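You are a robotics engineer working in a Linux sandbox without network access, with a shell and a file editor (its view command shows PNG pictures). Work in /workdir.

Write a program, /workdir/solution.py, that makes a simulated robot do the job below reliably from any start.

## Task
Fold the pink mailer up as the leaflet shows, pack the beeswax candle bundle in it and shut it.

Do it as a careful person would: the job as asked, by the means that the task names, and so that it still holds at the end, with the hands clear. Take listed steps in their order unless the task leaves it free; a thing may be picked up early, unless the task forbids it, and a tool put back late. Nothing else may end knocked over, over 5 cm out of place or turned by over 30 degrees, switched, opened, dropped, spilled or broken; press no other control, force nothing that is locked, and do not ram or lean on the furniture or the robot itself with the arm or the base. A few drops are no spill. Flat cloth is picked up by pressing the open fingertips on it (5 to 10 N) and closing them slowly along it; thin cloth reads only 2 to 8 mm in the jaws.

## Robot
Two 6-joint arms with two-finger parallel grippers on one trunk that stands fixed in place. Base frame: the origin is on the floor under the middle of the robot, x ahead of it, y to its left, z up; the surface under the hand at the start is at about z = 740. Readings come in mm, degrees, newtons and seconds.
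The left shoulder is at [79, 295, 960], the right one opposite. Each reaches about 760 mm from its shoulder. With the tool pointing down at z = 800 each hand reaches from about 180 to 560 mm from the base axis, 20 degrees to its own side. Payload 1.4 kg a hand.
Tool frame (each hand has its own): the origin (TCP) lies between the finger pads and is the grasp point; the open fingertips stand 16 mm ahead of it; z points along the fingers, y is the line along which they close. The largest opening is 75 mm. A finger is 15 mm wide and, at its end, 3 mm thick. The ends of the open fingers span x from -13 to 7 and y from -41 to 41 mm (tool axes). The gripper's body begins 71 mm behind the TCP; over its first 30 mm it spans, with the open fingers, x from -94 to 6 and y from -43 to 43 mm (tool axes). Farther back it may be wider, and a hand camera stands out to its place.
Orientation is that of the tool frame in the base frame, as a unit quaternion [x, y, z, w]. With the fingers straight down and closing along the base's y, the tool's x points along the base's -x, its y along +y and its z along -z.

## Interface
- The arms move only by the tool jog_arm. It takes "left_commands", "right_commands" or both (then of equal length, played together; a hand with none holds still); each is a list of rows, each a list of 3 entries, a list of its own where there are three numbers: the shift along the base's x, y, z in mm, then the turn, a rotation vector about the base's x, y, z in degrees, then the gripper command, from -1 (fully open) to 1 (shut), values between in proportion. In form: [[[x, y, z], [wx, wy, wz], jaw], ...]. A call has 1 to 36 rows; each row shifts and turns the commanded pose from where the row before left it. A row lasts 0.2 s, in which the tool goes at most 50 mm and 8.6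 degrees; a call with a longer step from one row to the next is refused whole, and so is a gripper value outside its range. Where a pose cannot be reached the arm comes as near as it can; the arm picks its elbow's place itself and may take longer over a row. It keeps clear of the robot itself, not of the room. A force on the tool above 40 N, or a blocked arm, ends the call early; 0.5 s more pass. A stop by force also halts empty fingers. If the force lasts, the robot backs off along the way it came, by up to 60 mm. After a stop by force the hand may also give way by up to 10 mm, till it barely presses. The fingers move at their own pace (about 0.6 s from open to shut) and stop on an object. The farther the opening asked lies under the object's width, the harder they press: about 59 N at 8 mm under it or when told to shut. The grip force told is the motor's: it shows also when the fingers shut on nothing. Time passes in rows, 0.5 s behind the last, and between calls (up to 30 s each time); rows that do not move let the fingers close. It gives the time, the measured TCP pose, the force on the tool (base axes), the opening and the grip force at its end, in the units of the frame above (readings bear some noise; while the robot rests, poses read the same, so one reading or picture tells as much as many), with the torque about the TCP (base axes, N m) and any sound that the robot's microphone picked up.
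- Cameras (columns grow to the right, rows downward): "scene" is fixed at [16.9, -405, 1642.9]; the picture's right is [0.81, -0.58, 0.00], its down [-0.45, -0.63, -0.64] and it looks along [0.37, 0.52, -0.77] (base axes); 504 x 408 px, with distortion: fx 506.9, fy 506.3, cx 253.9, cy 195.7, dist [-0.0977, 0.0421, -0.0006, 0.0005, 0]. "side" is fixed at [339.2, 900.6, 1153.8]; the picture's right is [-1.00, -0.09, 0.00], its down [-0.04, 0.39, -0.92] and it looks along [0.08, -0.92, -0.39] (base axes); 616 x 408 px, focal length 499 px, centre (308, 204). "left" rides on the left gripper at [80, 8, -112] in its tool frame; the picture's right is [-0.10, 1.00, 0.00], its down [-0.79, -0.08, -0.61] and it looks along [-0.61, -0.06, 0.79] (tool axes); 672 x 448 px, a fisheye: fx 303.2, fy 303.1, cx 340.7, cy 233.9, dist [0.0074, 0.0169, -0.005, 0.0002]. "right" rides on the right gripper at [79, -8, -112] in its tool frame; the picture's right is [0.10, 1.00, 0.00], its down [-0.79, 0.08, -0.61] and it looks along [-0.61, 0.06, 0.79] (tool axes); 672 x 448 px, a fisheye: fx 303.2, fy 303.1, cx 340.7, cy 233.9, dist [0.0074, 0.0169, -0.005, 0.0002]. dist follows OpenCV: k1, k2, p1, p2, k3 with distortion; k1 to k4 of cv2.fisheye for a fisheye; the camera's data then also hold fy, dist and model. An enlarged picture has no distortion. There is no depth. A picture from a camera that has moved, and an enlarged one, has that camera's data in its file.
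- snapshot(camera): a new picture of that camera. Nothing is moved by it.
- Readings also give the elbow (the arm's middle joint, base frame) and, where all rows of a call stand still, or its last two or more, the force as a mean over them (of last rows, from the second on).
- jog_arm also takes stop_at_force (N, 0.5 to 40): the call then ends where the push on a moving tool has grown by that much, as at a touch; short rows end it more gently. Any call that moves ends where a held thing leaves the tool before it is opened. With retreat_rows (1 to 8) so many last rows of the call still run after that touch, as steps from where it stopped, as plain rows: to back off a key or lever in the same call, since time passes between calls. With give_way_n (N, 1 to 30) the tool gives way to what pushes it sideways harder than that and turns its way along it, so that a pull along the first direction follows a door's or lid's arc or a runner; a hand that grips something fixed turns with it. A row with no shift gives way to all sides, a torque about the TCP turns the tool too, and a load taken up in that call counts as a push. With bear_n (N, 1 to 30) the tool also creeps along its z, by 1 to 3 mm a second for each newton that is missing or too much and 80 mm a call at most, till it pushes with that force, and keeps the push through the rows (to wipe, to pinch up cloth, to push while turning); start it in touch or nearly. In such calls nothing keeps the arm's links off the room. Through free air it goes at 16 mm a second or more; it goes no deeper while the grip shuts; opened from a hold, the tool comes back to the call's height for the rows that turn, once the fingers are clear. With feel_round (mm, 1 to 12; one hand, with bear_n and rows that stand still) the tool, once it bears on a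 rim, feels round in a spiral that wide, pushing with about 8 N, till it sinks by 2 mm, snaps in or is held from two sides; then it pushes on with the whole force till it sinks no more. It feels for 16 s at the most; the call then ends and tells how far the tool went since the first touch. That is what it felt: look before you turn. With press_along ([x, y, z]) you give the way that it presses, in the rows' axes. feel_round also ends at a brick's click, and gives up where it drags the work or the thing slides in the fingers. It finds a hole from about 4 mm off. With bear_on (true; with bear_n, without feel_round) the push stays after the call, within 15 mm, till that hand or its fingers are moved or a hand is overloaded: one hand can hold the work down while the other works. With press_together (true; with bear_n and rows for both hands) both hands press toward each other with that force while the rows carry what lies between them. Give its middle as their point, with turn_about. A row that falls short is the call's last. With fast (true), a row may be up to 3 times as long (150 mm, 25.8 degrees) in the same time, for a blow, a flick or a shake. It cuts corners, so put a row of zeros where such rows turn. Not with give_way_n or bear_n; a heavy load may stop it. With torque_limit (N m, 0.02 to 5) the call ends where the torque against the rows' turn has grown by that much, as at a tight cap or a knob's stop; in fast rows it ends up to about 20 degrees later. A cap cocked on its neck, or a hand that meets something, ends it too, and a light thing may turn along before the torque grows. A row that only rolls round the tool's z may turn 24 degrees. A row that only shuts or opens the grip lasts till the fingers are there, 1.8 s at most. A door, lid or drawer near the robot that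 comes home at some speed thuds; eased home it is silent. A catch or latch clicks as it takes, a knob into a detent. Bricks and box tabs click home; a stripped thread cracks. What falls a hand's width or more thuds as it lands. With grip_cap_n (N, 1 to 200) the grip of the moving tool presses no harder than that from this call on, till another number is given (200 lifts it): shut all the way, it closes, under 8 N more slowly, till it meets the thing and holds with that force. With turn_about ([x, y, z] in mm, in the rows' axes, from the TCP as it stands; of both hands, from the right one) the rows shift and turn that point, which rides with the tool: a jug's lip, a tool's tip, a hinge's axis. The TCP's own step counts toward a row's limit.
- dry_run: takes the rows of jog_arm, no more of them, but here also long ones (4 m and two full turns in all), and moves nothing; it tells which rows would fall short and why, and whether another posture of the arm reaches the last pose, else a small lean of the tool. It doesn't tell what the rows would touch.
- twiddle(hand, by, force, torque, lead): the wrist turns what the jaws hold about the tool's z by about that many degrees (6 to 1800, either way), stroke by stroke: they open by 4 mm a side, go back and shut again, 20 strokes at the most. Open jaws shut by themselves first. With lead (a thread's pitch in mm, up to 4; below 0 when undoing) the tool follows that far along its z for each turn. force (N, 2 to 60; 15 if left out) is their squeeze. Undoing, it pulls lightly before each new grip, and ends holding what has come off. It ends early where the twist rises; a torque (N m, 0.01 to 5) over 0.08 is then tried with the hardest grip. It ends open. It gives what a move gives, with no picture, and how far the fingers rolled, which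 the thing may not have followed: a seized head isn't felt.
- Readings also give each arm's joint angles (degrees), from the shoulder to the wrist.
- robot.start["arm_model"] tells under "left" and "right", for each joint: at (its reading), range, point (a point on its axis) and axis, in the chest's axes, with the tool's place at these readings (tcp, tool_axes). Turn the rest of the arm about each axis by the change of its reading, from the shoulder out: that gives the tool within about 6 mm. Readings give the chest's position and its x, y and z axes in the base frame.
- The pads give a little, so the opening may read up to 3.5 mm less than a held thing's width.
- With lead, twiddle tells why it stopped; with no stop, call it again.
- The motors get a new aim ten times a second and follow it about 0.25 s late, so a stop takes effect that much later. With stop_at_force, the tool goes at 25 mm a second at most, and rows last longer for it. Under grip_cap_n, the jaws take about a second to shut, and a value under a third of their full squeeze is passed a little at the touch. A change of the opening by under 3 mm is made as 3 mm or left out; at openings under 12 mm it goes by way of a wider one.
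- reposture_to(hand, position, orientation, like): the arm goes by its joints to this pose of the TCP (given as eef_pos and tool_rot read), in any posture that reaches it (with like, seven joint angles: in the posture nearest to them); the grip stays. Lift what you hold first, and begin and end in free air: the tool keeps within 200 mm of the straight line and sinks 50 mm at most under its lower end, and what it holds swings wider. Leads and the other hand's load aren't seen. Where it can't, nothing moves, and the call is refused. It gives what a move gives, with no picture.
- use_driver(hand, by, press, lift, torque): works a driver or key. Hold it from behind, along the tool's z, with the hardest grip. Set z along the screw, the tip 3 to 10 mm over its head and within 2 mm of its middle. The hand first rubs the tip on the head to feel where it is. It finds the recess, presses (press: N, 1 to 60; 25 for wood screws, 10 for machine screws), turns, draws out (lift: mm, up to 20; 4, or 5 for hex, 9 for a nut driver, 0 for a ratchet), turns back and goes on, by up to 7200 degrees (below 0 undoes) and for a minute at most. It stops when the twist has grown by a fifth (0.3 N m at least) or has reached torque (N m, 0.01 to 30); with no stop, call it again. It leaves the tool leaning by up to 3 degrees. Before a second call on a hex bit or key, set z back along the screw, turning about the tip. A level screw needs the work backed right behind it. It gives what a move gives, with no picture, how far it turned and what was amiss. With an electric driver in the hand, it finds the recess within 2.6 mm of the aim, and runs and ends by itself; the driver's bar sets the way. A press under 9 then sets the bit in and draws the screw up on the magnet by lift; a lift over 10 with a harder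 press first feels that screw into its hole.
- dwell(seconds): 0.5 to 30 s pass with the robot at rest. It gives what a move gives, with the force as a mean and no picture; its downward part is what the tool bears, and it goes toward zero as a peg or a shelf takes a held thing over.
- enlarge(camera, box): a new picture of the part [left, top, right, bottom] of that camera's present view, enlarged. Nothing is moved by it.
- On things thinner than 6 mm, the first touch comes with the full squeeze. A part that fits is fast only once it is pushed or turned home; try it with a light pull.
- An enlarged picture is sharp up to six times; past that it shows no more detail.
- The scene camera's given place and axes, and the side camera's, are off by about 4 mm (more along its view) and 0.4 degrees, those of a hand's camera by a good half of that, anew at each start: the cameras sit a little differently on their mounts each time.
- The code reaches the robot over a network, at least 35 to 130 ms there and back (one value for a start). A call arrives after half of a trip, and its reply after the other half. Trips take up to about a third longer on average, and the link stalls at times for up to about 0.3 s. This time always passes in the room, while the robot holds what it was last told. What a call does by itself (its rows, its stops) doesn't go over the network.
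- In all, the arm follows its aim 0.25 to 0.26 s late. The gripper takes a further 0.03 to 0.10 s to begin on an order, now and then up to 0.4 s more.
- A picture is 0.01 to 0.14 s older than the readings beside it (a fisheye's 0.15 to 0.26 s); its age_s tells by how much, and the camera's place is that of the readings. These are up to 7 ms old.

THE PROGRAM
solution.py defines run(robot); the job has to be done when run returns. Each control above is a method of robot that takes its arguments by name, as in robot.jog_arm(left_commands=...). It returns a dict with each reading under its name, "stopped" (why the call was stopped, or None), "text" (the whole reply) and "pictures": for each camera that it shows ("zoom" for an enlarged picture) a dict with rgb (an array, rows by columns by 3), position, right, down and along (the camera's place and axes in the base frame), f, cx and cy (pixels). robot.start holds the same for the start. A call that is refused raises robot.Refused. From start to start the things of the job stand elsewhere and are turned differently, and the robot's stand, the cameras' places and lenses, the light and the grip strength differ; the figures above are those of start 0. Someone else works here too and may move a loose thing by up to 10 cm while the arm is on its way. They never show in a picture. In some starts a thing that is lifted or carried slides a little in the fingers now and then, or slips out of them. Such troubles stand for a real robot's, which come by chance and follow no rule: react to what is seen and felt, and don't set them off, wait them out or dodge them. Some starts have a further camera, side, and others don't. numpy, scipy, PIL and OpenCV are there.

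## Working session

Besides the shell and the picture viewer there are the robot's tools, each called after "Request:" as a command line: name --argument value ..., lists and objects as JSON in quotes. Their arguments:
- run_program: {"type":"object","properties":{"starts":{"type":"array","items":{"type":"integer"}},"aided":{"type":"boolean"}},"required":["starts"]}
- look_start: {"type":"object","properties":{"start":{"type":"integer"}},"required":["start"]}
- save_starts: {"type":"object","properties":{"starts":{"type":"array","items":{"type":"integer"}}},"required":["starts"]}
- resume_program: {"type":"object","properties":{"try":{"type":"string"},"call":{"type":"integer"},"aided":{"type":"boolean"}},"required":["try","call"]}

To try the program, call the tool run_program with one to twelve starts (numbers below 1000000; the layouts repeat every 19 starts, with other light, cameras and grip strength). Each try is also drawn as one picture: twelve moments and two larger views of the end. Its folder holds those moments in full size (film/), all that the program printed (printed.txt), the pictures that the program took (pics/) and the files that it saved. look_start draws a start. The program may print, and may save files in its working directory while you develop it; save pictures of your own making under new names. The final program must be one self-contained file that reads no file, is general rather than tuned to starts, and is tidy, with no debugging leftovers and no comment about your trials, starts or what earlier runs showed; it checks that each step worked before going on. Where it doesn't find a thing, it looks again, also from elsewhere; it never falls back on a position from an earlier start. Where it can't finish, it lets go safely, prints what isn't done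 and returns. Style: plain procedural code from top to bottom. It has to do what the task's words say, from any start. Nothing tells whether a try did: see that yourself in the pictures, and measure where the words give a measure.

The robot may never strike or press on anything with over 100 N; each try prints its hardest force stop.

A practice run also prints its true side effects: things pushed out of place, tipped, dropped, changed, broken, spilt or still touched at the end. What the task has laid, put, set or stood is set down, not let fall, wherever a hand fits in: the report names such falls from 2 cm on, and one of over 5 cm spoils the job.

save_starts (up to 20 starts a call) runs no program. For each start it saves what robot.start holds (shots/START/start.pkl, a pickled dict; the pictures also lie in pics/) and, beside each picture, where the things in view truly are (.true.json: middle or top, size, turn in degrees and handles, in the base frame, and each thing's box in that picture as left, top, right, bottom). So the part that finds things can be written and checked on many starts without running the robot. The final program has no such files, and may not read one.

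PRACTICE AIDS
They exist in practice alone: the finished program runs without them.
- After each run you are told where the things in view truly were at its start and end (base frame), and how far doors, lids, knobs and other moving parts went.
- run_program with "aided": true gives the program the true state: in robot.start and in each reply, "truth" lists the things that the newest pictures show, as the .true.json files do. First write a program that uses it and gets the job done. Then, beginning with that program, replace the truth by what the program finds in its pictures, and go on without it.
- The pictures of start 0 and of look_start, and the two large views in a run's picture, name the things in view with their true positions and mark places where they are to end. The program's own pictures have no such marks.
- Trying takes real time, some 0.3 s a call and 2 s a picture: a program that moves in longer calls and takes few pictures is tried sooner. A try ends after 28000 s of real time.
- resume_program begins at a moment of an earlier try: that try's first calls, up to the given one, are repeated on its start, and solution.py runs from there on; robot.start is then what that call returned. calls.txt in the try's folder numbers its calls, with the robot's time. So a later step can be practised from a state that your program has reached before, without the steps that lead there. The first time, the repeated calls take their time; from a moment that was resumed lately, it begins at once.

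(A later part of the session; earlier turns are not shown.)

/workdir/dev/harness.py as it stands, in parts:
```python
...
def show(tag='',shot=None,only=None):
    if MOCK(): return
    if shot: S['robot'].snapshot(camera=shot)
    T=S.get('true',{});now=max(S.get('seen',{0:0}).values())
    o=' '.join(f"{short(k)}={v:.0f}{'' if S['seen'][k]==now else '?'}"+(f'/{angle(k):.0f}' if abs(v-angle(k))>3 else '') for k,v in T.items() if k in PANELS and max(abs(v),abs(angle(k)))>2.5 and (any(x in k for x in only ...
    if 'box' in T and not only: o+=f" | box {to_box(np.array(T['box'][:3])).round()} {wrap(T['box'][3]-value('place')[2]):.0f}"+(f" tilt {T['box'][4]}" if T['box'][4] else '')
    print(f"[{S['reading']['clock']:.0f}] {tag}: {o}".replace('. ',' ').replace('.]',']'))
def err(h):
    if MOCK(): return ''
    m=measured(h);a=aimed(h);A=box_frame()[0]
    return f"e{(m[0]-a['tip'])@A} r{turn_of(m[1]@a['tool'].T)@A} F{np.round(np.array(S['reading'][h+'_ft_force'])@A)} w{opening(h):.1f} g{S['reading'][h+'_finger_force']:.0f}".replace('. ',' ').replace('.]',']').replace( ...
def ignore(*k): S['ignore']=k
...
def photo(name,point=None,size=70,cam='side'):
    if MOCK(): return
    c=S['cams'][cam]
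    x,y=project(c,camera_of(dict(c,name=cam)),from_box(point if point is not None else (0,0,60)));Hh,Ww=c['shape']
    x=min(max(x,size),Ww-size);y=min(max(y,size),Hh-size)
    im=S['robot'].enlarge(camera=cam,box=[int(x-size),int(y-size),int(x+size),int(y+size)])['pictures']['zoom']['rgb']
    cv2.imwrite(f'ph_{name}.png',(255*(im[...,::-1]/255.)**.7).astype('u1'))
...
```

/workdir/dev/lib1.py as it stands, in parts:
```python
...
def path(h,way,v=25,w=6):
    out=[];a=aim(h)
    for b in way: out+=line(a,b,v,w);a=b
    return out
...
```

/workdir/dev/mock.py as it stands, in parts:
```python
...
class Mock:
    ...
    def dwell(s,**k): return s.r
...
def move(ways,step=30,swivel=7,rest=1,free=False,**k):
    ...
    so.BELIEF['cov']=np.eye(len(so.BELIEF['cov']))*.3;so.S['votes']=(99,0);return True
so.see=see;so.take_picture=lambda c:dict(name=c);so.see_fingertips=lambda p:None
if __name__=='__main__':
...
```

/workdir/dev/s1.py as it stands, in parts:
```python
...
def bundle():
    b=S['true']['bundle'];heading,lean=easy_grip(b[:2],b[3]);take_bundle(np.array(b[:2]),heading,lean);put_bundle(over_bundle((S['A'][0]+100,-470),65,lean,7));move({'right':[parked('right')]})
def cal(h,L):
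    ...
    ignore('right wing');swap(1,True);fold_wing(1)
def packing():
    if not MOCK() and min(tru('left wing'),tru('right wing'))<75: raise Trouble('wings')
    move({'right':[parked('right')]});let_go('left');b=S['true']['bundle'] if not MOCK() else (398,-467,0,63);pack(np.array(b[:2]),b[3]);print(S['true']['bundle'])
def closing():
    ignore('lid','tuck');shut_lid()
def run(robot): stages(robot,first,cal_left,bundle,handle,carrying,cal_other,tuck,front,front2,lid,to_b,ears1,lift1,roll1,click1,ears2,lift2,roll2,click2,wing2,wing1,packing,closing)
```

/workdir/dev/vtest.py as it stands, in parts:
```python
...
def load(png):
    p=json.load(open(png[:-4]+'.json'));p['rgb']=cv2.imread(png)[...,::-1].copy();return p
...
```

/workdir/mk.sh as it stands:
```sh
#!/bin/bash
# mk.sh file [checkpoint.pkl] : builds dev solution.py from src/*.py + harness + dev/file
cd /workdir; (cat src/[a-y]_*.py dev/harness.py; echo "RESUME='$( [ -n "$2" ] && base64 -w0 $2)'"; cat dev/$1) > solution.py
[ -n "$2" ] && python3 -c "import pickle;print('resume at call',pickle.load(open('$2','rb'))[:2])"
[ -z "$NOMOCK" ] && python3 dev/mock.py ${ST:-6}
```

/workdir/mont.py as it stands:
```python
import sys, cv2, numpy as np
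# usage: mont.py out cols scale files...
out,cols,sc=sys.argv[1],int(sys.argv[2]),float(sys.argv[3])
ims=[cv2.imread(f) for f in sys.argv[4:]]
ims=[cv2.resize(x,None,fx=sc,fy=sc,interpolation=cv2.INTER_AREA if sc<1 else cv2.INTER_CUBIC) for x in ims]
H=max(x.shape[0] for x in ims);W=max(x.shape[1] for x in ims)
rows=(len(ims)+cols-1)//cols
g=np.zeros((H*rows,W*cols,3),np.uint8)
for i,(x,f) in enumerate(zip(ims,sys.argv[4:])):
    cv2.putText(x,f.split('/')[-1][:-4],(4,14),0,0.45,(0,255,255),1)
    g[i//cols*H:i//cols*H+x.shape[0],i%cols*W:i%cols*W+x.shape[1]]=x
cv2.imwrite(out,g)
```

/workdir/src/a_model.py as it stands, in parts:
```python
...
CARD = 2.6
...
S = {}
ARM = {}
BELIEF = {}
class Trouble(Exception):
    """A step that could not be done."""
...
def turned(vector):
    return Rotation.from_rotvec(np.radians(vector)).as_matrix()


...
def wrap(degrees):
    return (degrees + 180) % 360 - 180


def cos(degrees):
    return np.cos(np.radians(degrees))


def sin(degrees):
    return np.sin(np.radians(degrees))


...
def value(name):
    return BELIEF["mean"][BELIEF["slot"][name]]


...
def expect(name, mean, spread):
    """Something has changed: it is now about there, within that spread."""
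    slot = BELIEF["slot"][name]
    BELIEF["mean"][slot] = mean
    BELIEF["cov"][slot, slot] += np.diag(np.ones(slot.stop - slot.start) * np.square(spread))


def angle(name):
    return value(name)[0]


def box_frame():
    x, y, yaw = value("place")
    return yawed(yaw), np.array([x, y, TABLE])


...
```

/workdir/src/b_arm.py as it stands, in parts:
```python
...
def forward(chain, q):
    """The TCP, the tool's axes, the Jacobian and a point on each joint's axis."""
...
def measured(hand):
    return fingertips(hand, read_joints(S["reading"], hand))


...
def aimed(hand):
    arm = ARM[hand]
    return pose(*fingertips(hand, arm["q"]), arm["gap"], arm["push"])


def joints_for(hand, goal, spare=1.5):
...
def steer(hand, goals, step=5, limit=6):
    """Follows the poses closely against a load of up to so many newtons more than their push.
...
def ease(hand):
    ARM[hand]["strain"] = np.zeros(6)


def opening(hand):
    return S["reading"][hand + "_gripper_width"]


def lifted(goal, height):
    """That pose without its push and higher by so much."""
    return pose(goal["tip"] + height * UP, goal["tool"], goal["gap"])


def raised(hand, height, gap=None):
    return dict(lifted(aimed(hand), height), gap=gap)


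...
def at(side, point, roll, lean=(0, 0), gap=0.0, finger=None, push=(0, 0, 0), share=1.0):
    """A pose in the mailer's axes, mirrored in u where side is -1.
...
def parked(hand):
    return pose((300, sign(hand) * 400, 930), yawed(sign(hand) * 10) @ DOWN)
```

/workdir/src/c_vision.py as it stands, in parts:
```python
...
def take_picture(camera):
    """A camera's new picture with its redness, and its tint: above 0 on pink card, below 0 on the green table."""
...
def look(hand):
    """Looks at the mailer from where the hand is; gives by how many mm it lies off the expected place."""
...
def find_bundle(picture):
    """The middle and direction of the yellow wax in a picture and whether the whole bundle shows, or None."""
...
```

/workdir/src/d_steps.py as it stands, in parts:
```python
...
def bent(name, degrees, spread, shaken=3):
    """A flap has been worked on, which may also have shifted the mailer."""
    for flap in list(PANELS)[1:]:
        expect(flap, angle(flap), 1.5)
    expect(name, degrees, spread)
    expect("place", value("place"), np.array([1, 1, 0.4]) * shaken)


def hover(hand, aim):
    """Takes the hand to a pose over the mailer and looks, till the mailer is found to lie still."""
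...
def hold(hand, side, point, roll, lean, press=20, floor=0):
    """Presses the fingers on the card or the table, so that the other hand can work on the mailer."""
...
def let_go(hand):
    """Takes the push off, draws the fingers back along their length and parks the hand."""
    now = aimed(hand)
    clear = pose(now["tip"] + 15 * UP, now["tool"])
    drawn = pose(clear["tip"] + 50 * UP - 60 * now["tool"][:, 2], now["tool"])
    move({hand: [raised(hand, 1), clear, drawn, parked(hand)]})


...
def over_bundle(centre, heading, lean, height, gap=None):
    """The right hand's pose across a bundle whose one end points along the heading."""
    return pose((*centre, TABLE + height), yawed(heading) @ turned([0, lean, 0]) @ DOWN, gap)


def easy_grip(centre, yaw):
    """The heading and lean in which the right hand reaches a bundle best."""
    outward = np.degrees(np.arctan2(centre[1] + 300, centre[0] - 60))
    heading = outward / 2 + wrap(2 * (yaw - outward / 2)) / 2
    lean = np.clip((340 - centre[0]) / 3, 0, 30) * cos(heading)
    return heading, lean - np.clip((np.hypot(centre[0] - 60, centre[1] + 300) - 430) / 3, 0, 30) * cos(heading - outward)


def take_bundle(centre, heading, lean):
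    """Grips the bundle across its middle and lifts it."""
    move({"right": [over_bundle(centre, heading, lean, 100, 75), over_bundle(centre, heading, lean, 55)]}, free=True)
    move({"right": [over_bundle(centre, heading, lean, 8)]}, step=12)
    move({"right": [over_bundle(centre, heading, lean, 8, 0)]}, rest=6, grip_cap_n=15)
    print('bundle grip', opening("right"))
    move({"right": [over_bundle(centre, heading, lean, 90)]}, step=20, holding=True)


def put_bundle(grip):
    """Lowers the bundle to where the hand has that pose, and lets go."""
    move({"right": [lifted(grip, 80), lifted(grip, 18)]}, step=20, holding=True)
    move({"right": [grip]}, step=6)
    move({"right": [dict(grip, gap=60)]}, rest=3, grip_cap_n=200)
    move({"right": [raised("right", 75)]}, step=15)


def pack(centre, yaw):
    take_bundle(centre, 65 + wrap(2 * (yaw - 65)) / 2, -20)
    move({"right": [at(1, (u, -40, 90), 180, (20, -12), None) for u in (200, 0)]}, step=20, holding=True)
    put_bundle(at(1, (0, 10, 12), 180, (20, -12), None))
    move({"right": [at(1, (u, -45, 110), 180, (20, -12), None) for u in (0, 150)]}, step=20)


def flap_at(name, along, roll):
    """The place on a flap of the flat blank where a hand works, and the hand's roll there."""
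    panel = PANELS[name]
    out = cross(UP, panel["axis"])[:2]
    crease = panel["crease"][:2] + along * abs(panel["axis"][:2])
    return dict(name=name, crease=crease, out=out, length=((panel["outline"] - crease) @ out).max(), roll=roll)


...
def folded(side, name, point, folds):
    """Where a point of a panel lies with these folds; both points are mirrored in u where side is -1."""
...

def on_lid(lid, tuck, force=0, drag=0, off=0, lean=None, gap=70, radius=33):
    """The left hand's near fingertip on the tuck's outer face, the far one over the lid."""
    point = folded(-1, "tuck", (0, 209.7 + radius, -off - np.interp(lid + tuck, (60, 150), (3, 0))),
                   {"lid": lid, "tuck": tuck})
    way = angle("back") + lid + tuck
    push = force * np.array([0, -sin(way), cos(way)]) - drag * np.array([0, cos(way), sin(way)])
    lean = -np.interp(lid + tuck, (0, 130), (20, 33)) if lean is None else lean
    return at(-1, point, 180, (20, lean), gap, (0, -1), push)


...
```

```bash
cd /workdir; python3 - <<'E'
import re
s=open('src/d_steps.py').read()
a=s.index('def take_bundle');b=s.index('def put_bundle')
s=s[:a]+'''def take_bundle(bundle, grip_for):
    """Looks at the bundle from above, grips it across its middle and lifts it."""
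    for _ in range(4):
        move({"right": [over_bundle(bundle["centre"], *grip_for(bundle), 85, 75)]}, rest=2, free=True)
        last, bundle = bundle, find_bundle(take_picture("right"))
        print('bundle', bundle, S['true']['bundle'])
        if bundle["whole"] and np.linalg.norm(bundle["centre"] - last["centre"]) < 20:
            break
    place = bundle["centre"], *grip_for(bundle)
    move({"right": [over_bundle(*place, 55)]}, free=True)
    move({"right": [over_bundle(*place, 8)]}, step=12)
    move({"right": [over_bundle(*place, 8, 0)]}, rest=6, grip_cap_n=15)
    print('bundle grip', opening("right"))
    move({"right": [over_bundle(*place, 90)]}, step=20, holding=True)


'''+s[b:]
a=s.index('def pack(');b=s.index('def flap_at')
s=s[:a]+'''def pack(bundle):
    take_bundle(bundle, lambda seen: (65 + wrap(2 * (seen["yaw"] - 65)) / 2, -20))
    move({"right": [at(1, (u, -25, 90), 180, (20, -6), None) for u in (200, 0)]}, step=20, holding=True)
    put_bundle(at(1, (0, 5, 10), 180, (20, -6), None))


'''+s[b:]
s=s.replace('''def easy_grip(centre, yaw):
    """The heading and lean in which the right hand reaches a bundle best."""
''','''def easy_grip(bundle):
    """The heading and lean in which the right hand reaches a bundle best."""
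    centre, yaw = bundle["centre"], bundle["yaw"]
''')
a=s.index('def on_lid')
s=s[:a]+'''def round_tuck(lid, tuck, gap=None, force=0, radius=25):
    """The right hand's fingers in line with the tuck, one on each face."""
    point = folded(1, "tuck", (40, 209.7 + radius, CARD / 2), {"lid": lid, "tuck": tuck})
    goal = at(1, point, 180, (20, 0), gap, push=(0, force, 0))
    return dict(goal, tool=turned(box_frame()[0][:, 0] * (angle("back") + lid + tuck - 90)) @ goal["tool"])


def fold_tuck():
    """Bends the tuck forward and the lid back."""
    O=('lid','tuck','wing')
    hover("right", lambda: round_tuck(angle("lid"), angle("tuck") + 4, 60, radius=65))
    lid, tuck = angle("lid"), angle("tuck")
    move({"right": [round_tuck(lid, tuck + 4, 60)]}, step=10, free=True)
    move({"right": [round_tuck(lid, tuck + 4, 0)]}, rest=4)
    show('gripped',only=O);print(err('right'))
    move({"right": [round_tuck(lid - a / 6, a, None, a / 30) for a in range(10, 61, 10)]}, step=8, swivel=4)
    show('leant',only=O);print(err('right'))
    move({"right": [round_tuck(-a, 50 + a * 1.1, None, 4) for a in range(15, 46, 5)]}, step=8, swivel=4)
    show('back');print(err('right'))
    S["robot"].dwell(seconds=5)
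    move({"right": [round_tuck(-a, 10 + a * 2) for a in range(40, 19, -5)]}, step=10)
    move({"right": [round_tuck(-20, 50, 50)]}, rest=2)
    move({"right": [round_tuck(-20, 50, 50, radius=75)]}, step=12, rest=2)
    bent("lid", -18, 8, 1)
    expect("tuck", 48, 8)
    look("right")


def on_lid(lid, tuck, force=0, off=0, gap=70, radius=33):
    """The right hand's near fingertip on the tuck's outer face, the far one over the lid."""
    point = folded(1, "tuck", (0, 209.7 + radius, -off - np.interp(lid + tuck, (60, 150), (3, 0))),
                   {"lid": lid, "tuck": tuck})
    way = angle("back") + lid + tuck
    push = force * np.array([0, -sin(way), cos(way)])
    return at(1, point, 180, (20, -np.interp(lid + tuck, (30, 130), (0, 33))), gap, (0, -1), push)


def shut_lid():
    O=('lid','tuck','wing')
    hover("right", lambda: lifted(on_lid(angle("lid"), angle("tuck"), off=12), 25))
    lid, tuck = angle("lid"), angle("tuck")
    move({"right": [on_lid(lid, tuck, off=12)]}, step=10, free=True)
    move({"right": [on_lid(lid, tuck + 2, 1)]}, step=5)
    for stage in ((5, 58, 2), (25, 64, 3), (42, 72, 3), (52, 85, 4), (56, 100, 4), (58, 113, 4), (68, 113, 4)):
        steer("right", [on_lid(*stage)], 7, 4)
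        show(stage,only=O[:2]);print(err('right'),np.degrees(ARM['right']['strain']))
    photo('lid',(0,-50,60),60)
    for lean, gap, press in ((-20, 50, 0), (-5, 50, 3)):
        steer("right", [at(1, (0, -48, 59), 180, (20, lean), gap, (0, -1), (0, 4, -press))], 5, 4)
        show(lean,only=O);print(err('right'))
    ease("right")
    move({"right": [at(1, (0, -5, 53), 180, (20, 10), 60, (0, 1), (0, 0, -8))]}, step=4, swivel=3)
    show('pressed',only=O);print(err('right'))
    S["robot"].dwell(seconds=6)
    move({"right": [raised("right", 1), raised("right", 60)]}, step=10, rest=3)
    show('free')
    let_go("left")
'''
open('src/d_steps.py','w').write(s)
s=open('dev/s1.py').read()
s=s.replace("b=S['true']['bundle'];heading,lean=easy_grip(b[:2],b[3]);take_bundle(np.array(b[:2]),heading,lean);put_bundle(over_bundle((S['A'][0]+100,-470),65,lean,7))","b=find_bundle(take_picture('scene'));take_bundle(b,easy_grip);put_bundle(over_bundle((S['A'][0]+100,-470),65,easy_grip(b)[1],7))")
a=s.index('def packing');b=s.index('def closing')
s=s[:a]+'''def tuck2():
    ignore('tuck');move({'right':[parked('right')]});let_go('left');hold('left',-1,(93,0),90,(42,0),23,53);fold_tuck()
def packing():
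    move({'right':[at(1,(170,-40,190),150,(20,-20))]});pack(dict(centre=np.array([400,-470.]),yaw=65));print(S['true']['bundle'])
'''+s[b:]
s=s.replace('wing1,packing','wing1,tuck2,packing')
open('dev/s1.py','w').write(s)
s=open('dev/mock.py').read()
s=s.replace("so.see=see;","so.find_bundle=lambda p:dict(centre=np.array(so.S['true']['bundle'][:2]) if so.S['stage']=='bundle' else np.array([400,-470.]),yaw=so.S['true']['bundle'][3] if so.S['stage']=='bundle' else 65,whole=True)\nso.see=see;")
open('dev/mock.py','w').write(s)
E
./mk.sh s1.py runs/083_start6/ck_wing1.pkl
```

```text
resume at call (382, 'wing1')
tuck2: r joint 3 J4[ 77 49 219]UNREACH tuck2 right [ 58.3  56.9 220.1] [ 29.  48.  37.  91.  70. -58.]
```

```bash
cd /workdir; sed -i 's/goal = at(1, point, 180, (20, 0), gap, push=(0, force, 0))/goal = at(1, point, 180, (28, 0), gap, push=(0, force, 0))/; s/round_tuck(angle("lid"), angle("tuck") + 4, 60, radius=65)/round_tuck(angle("lid"), angle("tuck") + 14, 60, radius=62)/; s/round_tuck(lid, tuck + 4, /round_tuck(lid, tuck + 10, /' src/d_steps.py; ./mk.sh s1.py runs/083_start6/ck_wing1.pkl
```

```text
resume at call (382, 'wing1')
tuck2: r lid 0 tip[ 40 107 143]@[ 71 61 157]; r right wing 4 tip[ 40 110 140]@[ 84 28 147]
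packing: r tuck 0 tip[ 0 5 10]@[-25 67 189]; r front 7 tip[ 0 5 10]@[ 23 -47 54]; hands 43 [381 100 795][388  7 750]UNREACH closing right [  0.   96.  184.6] None
```

```bash
cd /workdir; sed -i 's/(20, -np.interp(lid + tuck, (30, 130), (0, 33)))/(20, -np.interp(lid + tuck, (30, 130), (20, 33)))/; s/(u, -25, 90), 180, (20, -6)/(u, -30, 90), 180, (20, -11)/; s/(0, 5, 10), 180, (20, -6)/(0, 7, 11), 180, (20, -11)/' src/d_steps.py; ./mk.sh s1.py runs/083_start6/ck_wing1.pkl
```

```text
resume at call (382, 'wing1')
mock ok 839
tuck2: r lid 0 tip[ 40 107 143]@[ 71 61 157]; r right wing 4 tip[ 40 110 140]@[ 84 28 147]
packing: r front 3 tip[ 0 7 11]@[ 24 -50 54]; hands 43 [381 100 795][390  7 751]
```

Request:
resume_program --try "runs/083_start6" --call 382 --aided true

```text
start 6: the program ran to its end; ended at 781 s after 21 calls; force stops 0; side effects: mailer left side is still touched; picture: runs/084_start6/film.png
truly, at the start (base frame, mm): pink mailer middle [323.0, 268.0, 741.0], turned -90.0 degrees; beeswax candle bundle middle [485.0, -208.0, 757.0], turned -54.0 degrees; pink mailer inside top [327.0, 268.0, 743.0], turned -90.0 degrees; pink mailer front wall middle [244.0, 267.0, 741.0], turned to 0.0 degrees (shut 90.0, open 0.0); pink mailer left front ear middle [244.0, 383.0, 741.0], turned to -0.0 degrees (shut 90.0, open 0.0); pink mailer left outer wall middle [322.0, 389.0, 741.0], turned to -0.0 degrees (shut 90.0, open 0.0); pink mailer back wall middle [403.0, 268.0, 741.0], turned to -0.0 degrees (shut 90.0, open 0.0); pink mailer right front ear middle [246.0, 151.0, 741.0], turned to -0.0 degrees (shut 90.0, open 0.0); pink mailer left wall top middle [322.0, 418.0, 741.0], turned to 0.0 degrees (shut 90.0, open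 0.0); pink mailer right outer wall middle [324.0, 146.0, 741.0], turned to -0.0 degrees (shut 90.0, open 0.0); pink mailer left back ear middle [400.0, 384.0, 741.0], turned to 0.0 degrees (shut 90.0, open 0.0); pink mailer left inner wall middle [322.0, 446.0, 741.0], turned to 0.0 degrees (shut 90.0, open 0.0); pink mailer right wall top middle [324.0, 117.0, 741.0], turned to 0.0 degrees (shut 90.0, open 0.0); pink mailer right back ear middle [402.0, 152.0, 741.0], turned to 0.0 degrees (shut 90.0, open 0.0); pink mailer right inner wall middle [324.0, 89.0, 741.0], turned to 0.0 degrees (shut 90.0, open 0.0); pink mailer lid middle [481.0, 269.0, 741.0], turned to -0.0 degrees (shut 90.0, open 0.0)
truly, at the end (base frame, mm): pink mailer middle [386.0, 4.0, 742.0], turned -88.0 degrees; beeswax candle bundle middle [398.0, -467.0, 757.0], turned 63.0 degrees; pink mailer inside top [390.0, 4.0, 743.0], turned -88.0 degrees; pink mailer left wall top middle [382.0, 97.0, 793.0], turned to 85.2 degrees (shut 90.0, open 0.0); pink mailer left outer wall middle [382.0, 100.0, 767.0], turned to 89.4 degrees (shut 90.0, open 0.0); pink mailer left inner wall middle [382.0, 93.0, 768.0], turned to 94.0 degrees (shut 90.0, open 0.0); pink mailer left lid wing middle [435.0, 92.0, 849.0], turned to 88.0 degrees (shut 90.0, open 0.0); pink mailer front wall middle [332.0, 2.0, 767.0], turned to 89.6 degrees (shut 90.0, open 0.0); pink mailer back wall middle [440.0, 6.0, 768.0], turned to 89.4 degrees (shut 90.0, open 0.0); pink mailer lid middle [456.0, 7.0, 843.0], turned to -16.5 degrees (shut 90.0, open 0.0); pink mailer tuck flap middle [460.0, 8.0, 912.0], turned to 47.6 degrees (shut 90.0, open 0.0); pink mailer right inner wall middle [390.0, -85.0, 769.0], turned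 to 93.6 degrees (shut 90.0, open 0.0); pink mailer right wall top middle [390.0, -89.0, 794.0], turned to 85.6 degrees (shut 90.0, open 0.0); pink mailer right lid wing middle [442.0, -79.0, 850.0], turned to 87.6 degrees (shut 90.0, open 0.0); pink mailer right outer wall middle [390.0, -92.0, 768.0], turned to 89.4 degrees (shut 90.0, open 0.0); leaflet middle [734.0, 210.0, 873.0], turned -99.0 degrees
truly, parts that move: pink mailer front wall turns from 90 (shut) to 0 (open) degrees: 0 at the start, 0 to 89.6 on the way, 89.6 at the end; pink mailer left front ear turns from 90 (shut) to 0 (open) degrees: -0 at the start, -0 to 89.5 on the way, 89.5 at the end; pink mailer left outer wall turns from 90 (shut) to 0 (open) degrees: -0 at the start, -0 to 90.2 on the way, 89.4 at the end; pink mailer back wall turns from 90 (shut) to 0 (open) degrees: -0 at the start, -0 to 91.5 on the way, 89.4 at the end; pink mailer right front ear turns from 90 (shut) to 0 (open) degrees: -0 at the start, -0 to -0 on the way, -0 at the end; pink mailer left wall top turns from 90 (shut) to 0 (open) degrees: 0 at the start, 0 to 85.2 on the way, 85.2 at the end; pink mailer right outer wall turns from 90 (shut) to 0 (open) degrees: -0 at the start, -0 to 89.5 on the way, 89.4 at the end; pink mailer left back ear turns from 90 (shut) to 0 (open) degrees: 0 at the start, 0 to 89.7 on the way, 89.5 at the end
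hold e[ -8.3 -3.3 -10.1] r[-0.4 2.7 0.4] F[-1 -1 25] w0.0 g44
[756] gripped: lw=88 rw=88 tu=5/-5
e[-2.1 0.2 -2.4] r[0.1 0.3 0.3] F[-0 1 3] w1.9 g60
[760] leant: lid=-6/-1 lw=88 rw=88 tu=56/-5
e[-1 -1.8 0 ] r[-0.7 0.6 0 ] F[-3 1 0] w1.9 g60
[764] back: ba=84/90 lid=-34/-1 lw=88 rw=88 tu=94/-5 | box [3 3 2] 1
e[-2.4 0.1 5.9] r[0.9 0.5 0.3] F[ 3 -7 2] w1.9 g60
[775] end: lid=-16 lw=88 rw=88 tu=48 | box [3 2 2] 0
== tuck2 call 400
bundle {'centre': array([ 418.6, -425.8]), 'yaw': np.float64(153.3831477555048), 'whole': np.False_, 'size': (np.float64(26.059317568543435), np.float64(47.40179147109359))} (398.0, -467.0, 757.0, 63.0)
TROUBLE the right hand cannot reach [ 404. -460.  825.]
[780] end: lid=-16 lw=88 rw=88 tu=48 | box [3 2 2] 0
```

```bash
cd /workdir; ls runs/084_start6/pics; cp $(ls runs/084_start6/pics/*right.png | tail -1) m.png
```

```text
445_right.json
445_right.png
449_left.json
449_left.png
454_right.json
454_right.png
464_right.json
464_right.png
467_right.json
467_right.png
```

View /workdir/m.png

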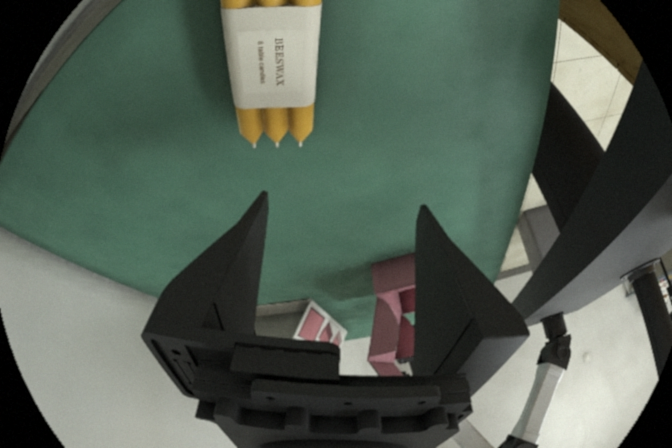

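```bash
cd /workdir; cat runs/084_start6/pics/467_right.json | head -c 700; echo; cat > /tmp/a.py <<'E'
import sys,pickle,json;sys.path.insert(0,'/workdir')
import numpy as np,solution as so
ck=pickle.load(open('runs/084_start6/ck_tuck2.pkl','rb'));so.ARM.update(ck[2]);so.BELIEF.update(ck[3]);so.S.update(ck[4])
g=so.over_bundle((400,-470),65,-20,85,75);q=so.joints_for('right',g);print(np.degrees(q),np.degrees(so.ARM['right']['chain']['range']).T)
t,R=so.forward(so.ARM['right']['chain'],q)[:2];print('tcp',t,'cam',t+R@[79,-8,-112],'along',(R@[-.61,.06,.79])*100,'right',R@[10,100,0])
print(so.value('right joints'),so.value('right shift'),so.value('right'),so.value('left joints'),so.value('left shift'))
E
python3 /tmp/a.py
```

```text
{"position": [352.6, -540.1, 929.2], "right": [-0.9421, 0.3166, 0.1107], "down": [0.2397, 0.4049, 0.8824], "along": [0.2345, 0.8579, -0.4573], "f": 303.2, "cx": 340.7, "cy": 233.9, "fy": 303.1, "dist": [0.0074, 0.0169, -0.005, 0.0002], "model": "fisheye", "age_s": 0.249}
[-30.2  31.3  95.6  56.3  68.1 -98.2] [[-148.  -88.    2.  -88.    2. -118.]
 [ 173.  118.  175.   88.  178.  118.]]
tcp [ 401.1 -473.1  842.4] cam [ 364.3 -582.7  916.4] along [ 27.5  82.  -50.2] right [-95.9  29.9  -3.6]
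[ 1.  -0.1  0.7 -2.3  1.9  3.8] [-6.  -1.4  0.9] [-1.  -0.6  1.1  0.4 -0.3  0. ] [ 0.2  0.1  0.3 -0.1  1.8 -1.9] [ 0.6  0.6 -0.2]
```

```bash
cd /workdir; tail -5 runs/084_start6/calls.txt; python3 - <<'E'
s=open('src/d_steps.py').read()
s=s.replace('''        print('bundle', bundle, S['true']['bundle'])
''','''        print('bundle', bundle, S['true']['bundle'],err('right'),S['reading']['text'][:900],np.degrees(ARM['right']['q']),ARM['right']['command'][0])
''')
open('src/d_steps.py','w').write(s)
E
NOMOCK=1 ./mk.sh s1.py runs/084_start6/ck_tuck2.pkl
```

```text
399 774.9 s jog_arm
400 775.0 s snapshot
401 777.2 s jog_arm
402 780.4 s jog_arm
403 780.5 s snapshot
resume at call (400, 'tuck2')
```

Request:
resume_program --try "runs/084_start6" --call 400 --aided true

```text
start 6: the program ran to its end; ended at 780 s after 3 calls; force stops 0; side effects: mailer left side is still touched; picture: runs/085_start6/film.png
truly, at the start (base frame, mm): pink mailer middle [323.0, 268.0, 741.0], turned -90.0 degrees; beeswax candle bundle middle [485.0, -208.0, 757.0], turned -54.0 degrees; pink mailer inside top [327.0, 268.0, 743.0], turned -90.0 degrees; pink mailer front wall middle [244.0, 267.0, 741.0], turned to 0.0 degrees (shut 90.0, open 0.0); pink mailer left front ear middle [244.0, 383.0, 741.0], turned to -0.0 degrees (shut 90.0, open 0.0); pink mailer left outer wall middle [322.0, 389.0, 741.0], turned to -0.0 degrees (shut 90.0, open 0.0); pink mailer back wall middle [403.0, 268.0, 741.0], turned to -0.0 degrees (shut 90.0, open 0.0); pink mailer right front ear middle [246.0, 151.0, 741.0], turned to -0.0 degrees (shut 90.0, open 0.0); pink mailer left wall top middle [322.0, 418.0, 741.0], turned to 0.0 degrees (shut 90.0, open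 0.0); pink mailer right outer wall middle [324.0, 146.0, 741.0], turned to -0.0 degrees (shut 90.0, open 0.0); pink mailer left back ear middle [400.0, 384.0, 741.0], turned to 0.0 degrees (shut 90.0, open 0.0); pink mailer left inner wall middle [322.0, 446.0, 741.0], turned to 0.0 degrees (shut 90.0, open 0.0); pink mailer right wall top middle [324.0, 117.0, 741.0], turned to 0.0 degrees (shut 90.0, open 0.0); pink mailer right back ear middle [402.0, 152.0, 741.0], turned to 0.0 degrees (shut 90.0, open 0.0); pink mailer right inner wall middle [324.0, 89.0, 741.0], turned to 0.0 degrees (shut 90.0, open 0.0); pink mailer lid middle [481.0, 269.0, 741.0], turned to -0.0 degrees (shut 90.0, open 0.0)
truly, at the end (base frame, mm): pink mailer middle [386.0, 4.0, 742.0], turned -88.0 degrees; beeswax candle bundle middle [398.0, -467.0, 757.0], turned 63.0 degrees; pink mailer inside top [390.0, 4.0, 743.0], turned -88.0 degrees; pink mailer left wall top middle [382.0, 97.0, 793.0], turned to 85.2 degrees (shut 90.0, open 0.0); pink mailer left outer wall middle [382.0, 100.0, 767.0], turned to 89.4 degrees (shut 90.0, open 0.0); pink mailer left inner wall middle [382.0, 93.0, 768.0], turned to 94.0 degrees (shut 90.0, open 0.0); pink mailer left lid wing middle [435.0, 92.0, 849.0], turned to 88.0 degrees (shut 90.0, open 0.0); pink mailer front wall middle [332.0, 2.0, 767.0], turned to 89.6 degrees (shut 90.0, open 0.0); pink mailer back wall middle [440.0, 6.0, 768.0], turned to 89.4 degrees (shut 90.0, open 0.0); pink mailer lid middle [456.0, 7.0, 843.0], turned to -16.5 degrees (shut 90.0, open 0.0); pink mailer tuck flap middle [460.0, 8.0, 912.0], turned to 47.6 degrees (shut 90.0, open 0.0); pink mailer right inner wall middle [390.0, -85.0, 769.0], turned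 to 93.6 degrees (shut 90.0, open 0.0); pink mailer right wall top middle [390.0, -89.0, 794.0], turned to 85.6 degrees (shut 90.0, open 0.0); pink mailer right lid wing middle [442.0, -79.0, 850.0], turned to 87.6 degrees (shut 90.0, open 0.0); pink mailer right back ear middle [421.0, -87.0, 767.0], turned to 89.5 degrees (shut 90.0, open 0.0); pink mailer right outer wall middle [390.0, -92.0, 768.0], turned to 89.4 degrees (shut 90.0, open 0.0)
truly, parts that move: pink mailer front wall turns from 90 (shut) to 0 (open) degrees: 0 at the start, 0 to 89.6 on the way, 89.6 at the end; pink mailer left front ear turns from 90 (shut) to 0 (open) degrees: -0 at the start, -0 to 89.5 on the way, 89.5 at the end; pink mailer left outer wall turns from 90 (shut) to 0 (open) degrees: -0 at the start, -0 to 90.2 on the way, 89.4 at the end; pink mailer back wall turns from 90 (shut) to 0 (open) degrees: -0 at the start, -0 to 89.6 on the way, 89.4 at the end; pink mailer right front ear turns from 90 (shut) to 0 (open) degrees: -0 at the start, -0 to -0 on the way, -0 at the end; pink mailer left wall top turns from 90 (shut) to 0 (open) degrees: 0 at the start, 0 to 85.2 on the way, 85.2 at the end; pink mailer right outer wall turns from 90 (shut) to 0 (open) degrees: -0 at the start, -0 to 89.4 on the way, 89.4 at the end; pink mailer left back ear turns from 90 (shut) to 0 (open) degrees: 0 at the start, 0 to 89.7 on the way, 89.5 at the end
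bundle {'centre': array([ 418.8, -425.6]), 'yaw': np.float64(152.5346241819861), 'whole': np.False_, 'size': (np.float64(26.773286567807958), np.float64(47.34819388214703))} (398.0, -467.0, 757.0, 63.0) e[-50.4 -17.4 18 ] r[-6.6 5.2 -1.3] F[-24 -3 12] w74.6 g0 clock: 780.3
left_eef_pos: [377.6, 112.7, 803.6]
left_tool_rot: [-0.032, 0.934, -0.355, -0.007]
left_ft_force: [0.6, 1.7, 24.3]
left_mean force: [-0.13, 1.16, 24.43]
left_wrist_torque: [-0.16, 0.01, -0.04]
left_gripper_width: 0.0
left_finger_force: 43.6
left_joint angles: [11.7, 35.4, 0.0, 112.7, 20.9, 49.6, 19.7]
left_elbow: [229.1, 265.0, 1175.0]
right_eef_pos: [383.9, -424.7, 860.4]
right_tool_rot: [-0.52, 0.825, 0.174, 0.134]
right_ft_force: [-3.3, 24.4, 11.5]
right_mean force: [-3.65, 24.25, 10.71]
right_wrist_torque: [-3.28, 0.32, -0.75]
right_gripper_width: 74.6
right_finger_force: 0.0
right_joint angles: [-25.5, 29.0, 0.0, 95.5, 64.8, 66.2, -91.9]
right_elbow: [193.9, -364.0, 1191.0]
right joints allow a turn about the tool's z of: [220.0, -10.0]
chest position: [-0.4, 0.4, 959.8]
chest axes: [[1.0, 0.0, 0.0004], [0.0, 1.0, -0.0008], [-0.0004, 0.0008, 1.0]] [-30.2  31.3  95.6  56.3  68.1 -98.2] [ 399.5 -477.8  838.8]
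TROUBLE the right hand cannot reach [ 404. -460.  825.]
[780] end: lid=-16 lw=88 rw=88 tu=48 | box [3 2 2] 0
```

View /workdir/runs/085_start6/film.png

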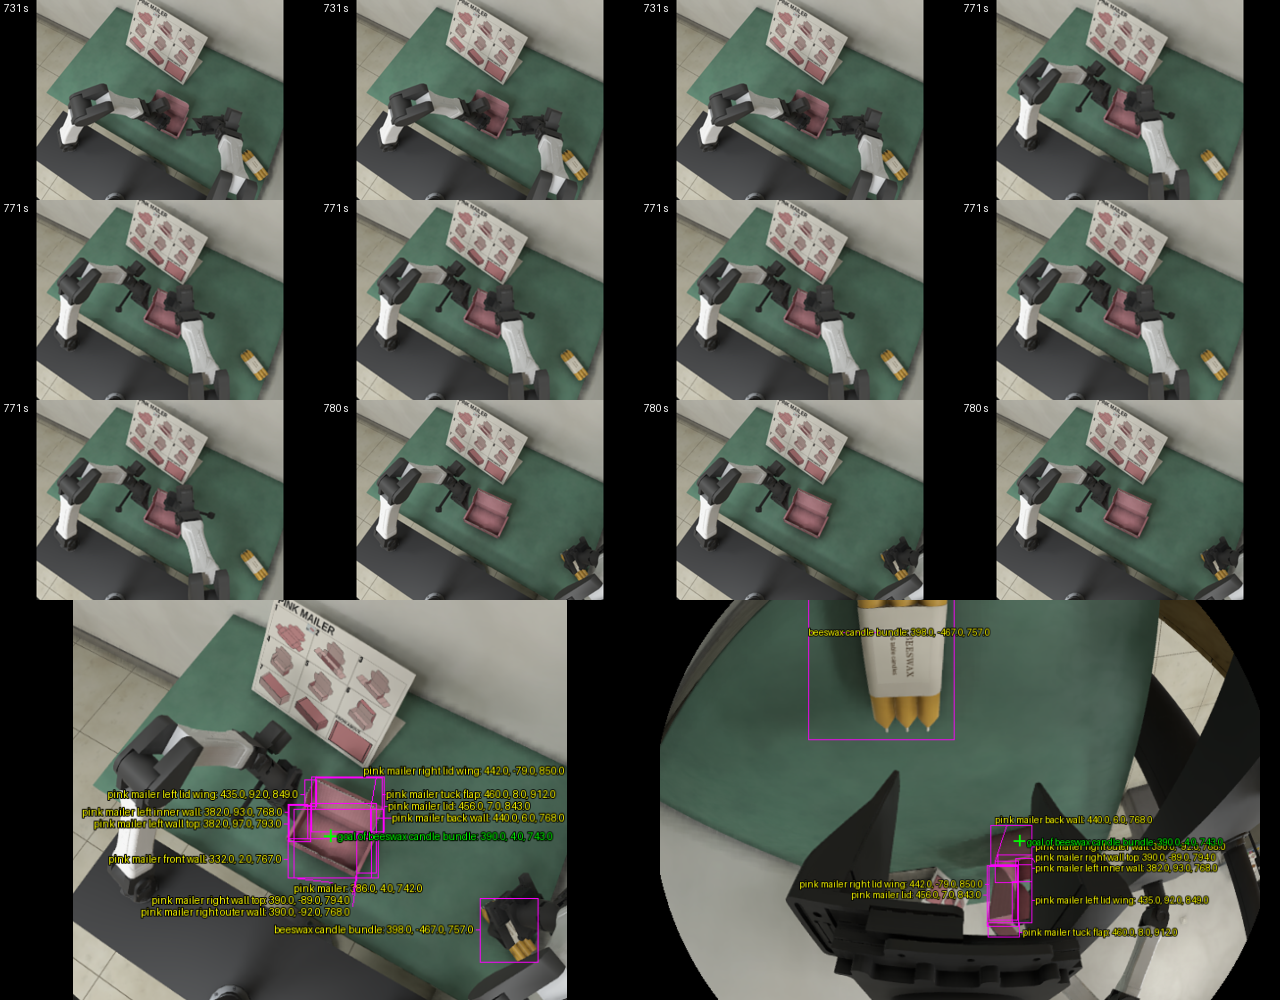

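```bash
cd /workdir; python3 mont.py m2.png 3 0.66 $(for s in 0 1 2 6 7 14; do ls shots/$s/pics/000_side.png 2>/dev/null || ls shots/$s/pics/000_right.png; done) $(for s in 0 6 14; do echo shots/$s/pics/000_right.png; done)
```

```text
(no output)
```

View /workdir/m2.png

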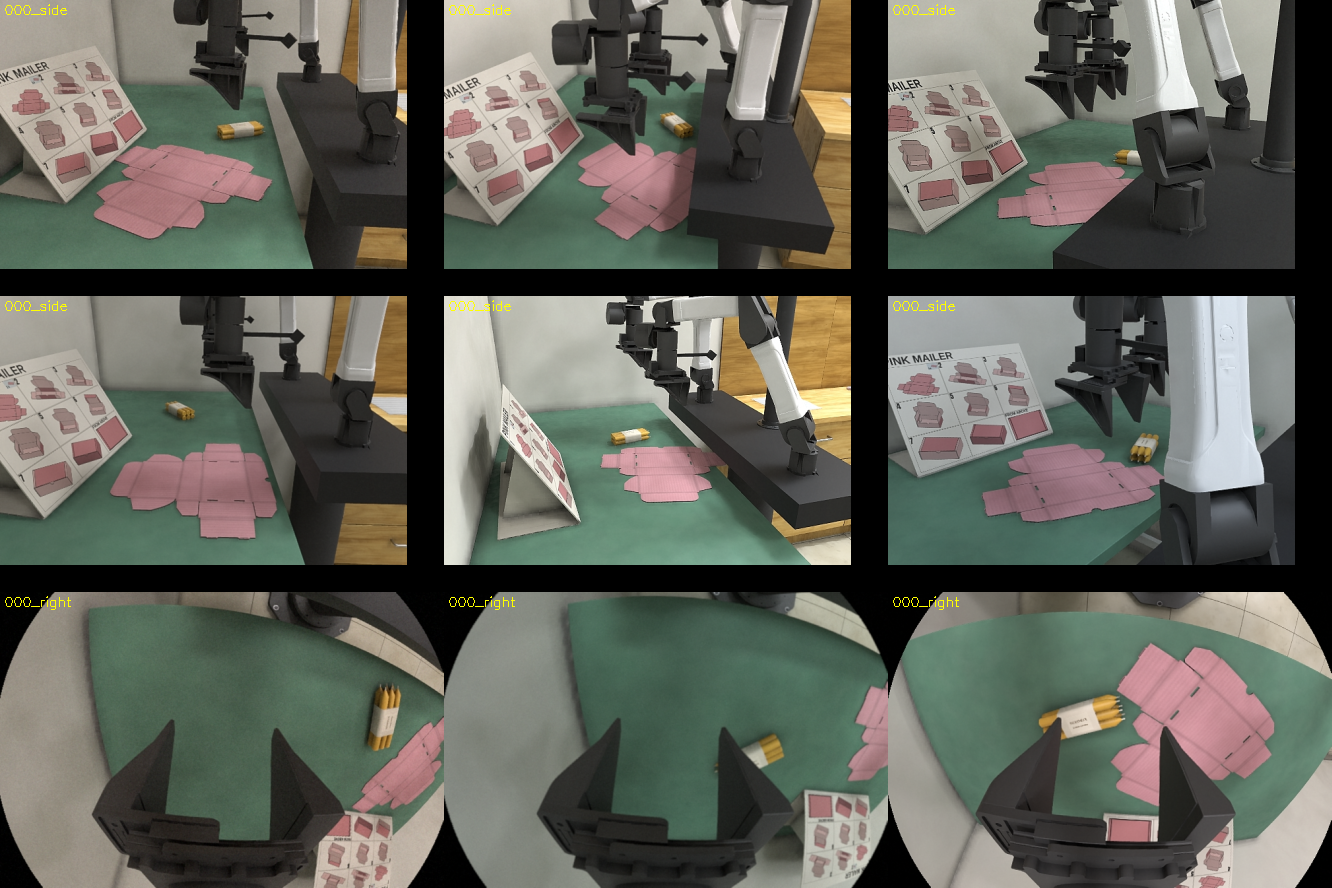

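```bash
cd /workdir
python3 - <<'E'
s=open('src/d_steps.py').read()
s=s.replace(''',err('right'),S['reading']['text'][:900],np.degrees(ARM['right']['q']),ARM['right']['command'][0])''',''',err('right'))''')
s=s.replace('''        move({"right": [over_bundle(bundle["centre"], *grip_for(bundle), 85, 75)]}, rest=2, free=True)
''','''        heading, lean = grip_for(bundle)
        spot = bundle["centre"] + (lean - 10) * np.array([cos(heading), sin(heading)])
        move({"right": [over_bundle(spot, heading, lean, 85, 75)]}, rest=2, free=True)
''')
s=s.replace('''(65 + wrap(2 * (seen["yaw"] - 65)) / 2, -20))''','''(20 + wrap(2 * (seen["yaw"] - 20)) / 2, -20))''')
open('src/d_steps.py','w').write(s)
s=open('src/b_arm.py').read()
s=s.replace('''            arm = ARM[hand]
            lag = np.clip''','''            arm = ARM[hand]
            if np.linalg.norm(measured(hand)[0] - aimed(hand)["tip"]) > 25:
                raise Trouble(f"something is in the way of the {hand} arm")
            lag = np.clip''')
open('src/b_arm.py','w').write(s)
s=open('dev/s1.py').read()
s=s.replace("put_bundle(over_bundle((S['A'][0]+100,-470),65,easy_grip(b)[1],7))","put_bundle(over_bundle((S['A'][0]+90,-350),0,easy_grip(b)[1],7))")
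s=s.replace("pack(dict(centre=np.array([400,-470.]),yaw=65))","take_bundle(dict(centre=np.array([400,-470.]),yaw=65),lambda b:(30+wrap(2*(b['yaw']-30))/2,5));put_bundle(over_bundle((390,-350),0,5,7));S['stage']='packing2';pack(dict(centre=np.array([390,-350.]),yaw=0))")
open('dev/s1.py','w').write(s)
s=open('dev/mock.py').read()
s=s.replace("np.array([400,-470.])","np.array([390,-350.])").replace("else 65,whole","else 0,whole")
open('dev/mock.py','w').write(s)
E
./mk.sh s1.py runs/084_start6/ck_tuck2.pkl
```

```text
resume at call (400, 'tuck2')
mock ok 863
packing2: r front 2 tip[ 0 7 11]@[ 24 -50 54]; hands 44 [380 100 795][391  7 751]
```

Request:
resume_program --try "runs/084_start6" --call 400 --aided true

```text
start 6: the program ran to its end; ended at 784 s after 4 calls; force stops 0; side effects: mailer left side is still touched; picture: runs/086_start6/film.png
truly, at the start (base frame, mm): pink mailer middle [323.0, 268.0, 741.0], turned -90.0 degrees; beeswax candle bundle middle [485.0, -208.0, 757.0], turned -54.0 degrees; pink mailer inside top [327.0, 268.0, 743.0], turned -90.0 degrees; pink mailer front wall middle [244.0, 267.0, 741.0], turned to 0.0 degrees (shut 90.0, open 0.0); pink mailer left front ear middle [244.0, 383.0, 741.0], turned to -0.0 degrees (shut 90.0, open 0.0); pink mailer left outer wall middle [322.0, 389.0, 741.0], turned to -0.0 degrees (shut 90.0, open 0.0); pink mailer back wall middle [403.0, 268.0, 741.0], turned to -0.0 degrees (shut 90.0, open 0.0); pink mailer right front ear middle [246.0, 151.0, 741.0], turned to -0.0 degrees (shut 90.0, open 0.0); pink mailer left wall top middle [322.0, 418.0, 741.0], turned to 0.0 degrees (shut 90.0, open 0.0); pink mailer right outer wall middle [324.0, 146.0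, 741.0], turned to -0.0 degrees (shut 90.0, open 0.0); pink mailer left back ear middle [400.0, 384.0, 741.0], turned to 0.0 degrees (shut 90.0, open 0.0); pink mailer left inner wall middle [322.0, 446.0, 741.0], turned to 0.0 degrees (shut 90.0, open 0.0); pink mailer right wall top middle [324.0, 117.0, 741.0], turned to 0.0 degrees (shut 90.0, open 0.0); pink mailer right back ear middle [402.0, 152.0, 741.0], turned to 0.0 degrees (shut 90.0, open 0.0); pink mailer right inner wall middle [324.0, 89.0, 741.0], turned to 0.0 degrees (shut 90.0, open 0.0); pink mailer lid middle [481.0, 269.0, 741.0], turned to -0.0 degrees (shut 90.0, open 0.0)
truly, at the end (base frame, mm): pink mailer middle [386.0, 4.0, 741.0], turned -88.0 degrees; beeswax candle bundle middle [398.0, -467.0, 757.0], turned 63.0 degrees; pink mailer inside top [390.0, 4.0, 743.0], turned -88.0 degrees; pink mailer left wall top middle [382.0, 96.0, 793.0], turned to 85.2 degrees (shut 90.0, open 0.0); pink mailer left outer wall middle [382.0, 99.0, 767.0], turned to 90.0 degrees (shut 90.0, open 0.0); pink mailer left inner wall middle [382.0, 92.0, 768.0], turned to 94.0 degrees (shut 90.0, open 0.0); pink mailer left lid wing middle [435.0, 91.0, 849.0], turned to 88.0 degrees (shut 90.0, open 0.0); pink mailer front wall middle [332.0, 1.0, 767.0], turned to 89.6 degrees (shut 90.0, open 0.0); pink mailer back wall middle [440.0, 6.0, 767.0], turned to 89.4 degrees (shut 90.0, open 0.0); pink mailer lid middle [456.0, 7.0, 843.0], turned to -16.5 degrees (shut 90.0, open 0.0); pink mailer tuck flap middle [460.0, 7.0, 912.0], turned to 47.6 degrees (shut 90.0, open 0.0); pink mailer right inner wall middle [390.0, -85.0, 768.0], turned to 93.6 degrees (shut 90.0, open 0.0); pink mailer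 right wall top middle [390.0, -89.0, 793.0], turned to 85.6 degrees (shut 90.0, open 0.0); pink mailer right lid wing middle [442.0, -79.0, 849.0], turned to 87.6 degrees (shut 90.0, open 0.0); pink mailer right back ear middle [421.0, -88.0, 766.0], turned to 89.5 degrees (shut 90.0, open 0.0); pink mailer right outer wall middle [390.0, -92.0, 767.0], turned to 89.4 degrees (shut 90.0, open 0.0)
truly, parts that move: pink mailer front wall turns from 90 (shut) to 0 (open) degrees: 0 at the start, 0 to 89.6 on the way, 89.6 at the end; pink mailer left front ear turns from 90 (shut) to 0 (open) degrees: -0 at the start, -0 to 89.5 on the way, 89.5 at the end; pink mailer left outer wall turns from 90 (shut) to 0 (open) degrees: -0 at the start, -0 to 90 on the way, 90 at the end; pink mailer back wall turns from 90 (shut) to 0 (open) degrees: -0 at the start, -0 to 89.4 on the way, 89.4 at the end; pink mailer right front ear turns from 90 (shut) to 0 (open) degrees: -0 at the start, -0 to -0 on the way, -0 at the end; pink mailer left wall top turns from 90 (shut) to 0 (open) degrees: 0 at the start, 0 to 85.2 on the way, 85.2 at the end; pink mailer right outer wall turns from 90 (shut) to 0 (open) degrees: -0 at the start, -0 to 89.4 on the way, 89.4 at the end; pink mailer left back ear turns from 90 (shut) to 0 (open) degrees: 0 at the start, 0 to 89.5 on the way, 89.5 at the end
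bundle {'centre': array([ 160.9, -456.9]), 'yaw': np.float64(130.14976463102076), 'whole': np.False_, 'size': (np.float64(102.1710638044516), np.float64(168.9399939953658))} (398.0, -467.0, 757.0, 63.0) e[-3.3 -3.3 -2.7] r[-0.7 0.8 -0.8] F[-6 -4 -1] w74.6 g0
  !! 784.4 ['the right forearm leant on something, up to 16 N', 'stopped in row 16 (right hand): the arm was blocked; the commanded pose is now the measured one']
TROUBLE a move ended early: stopped in row 16 (right hand): the arm was blocked; the commanded pose is now the measured one
[784] end: lid=-16 lw=88 rw=88 tu=48 | box [3 2 1] 0
```

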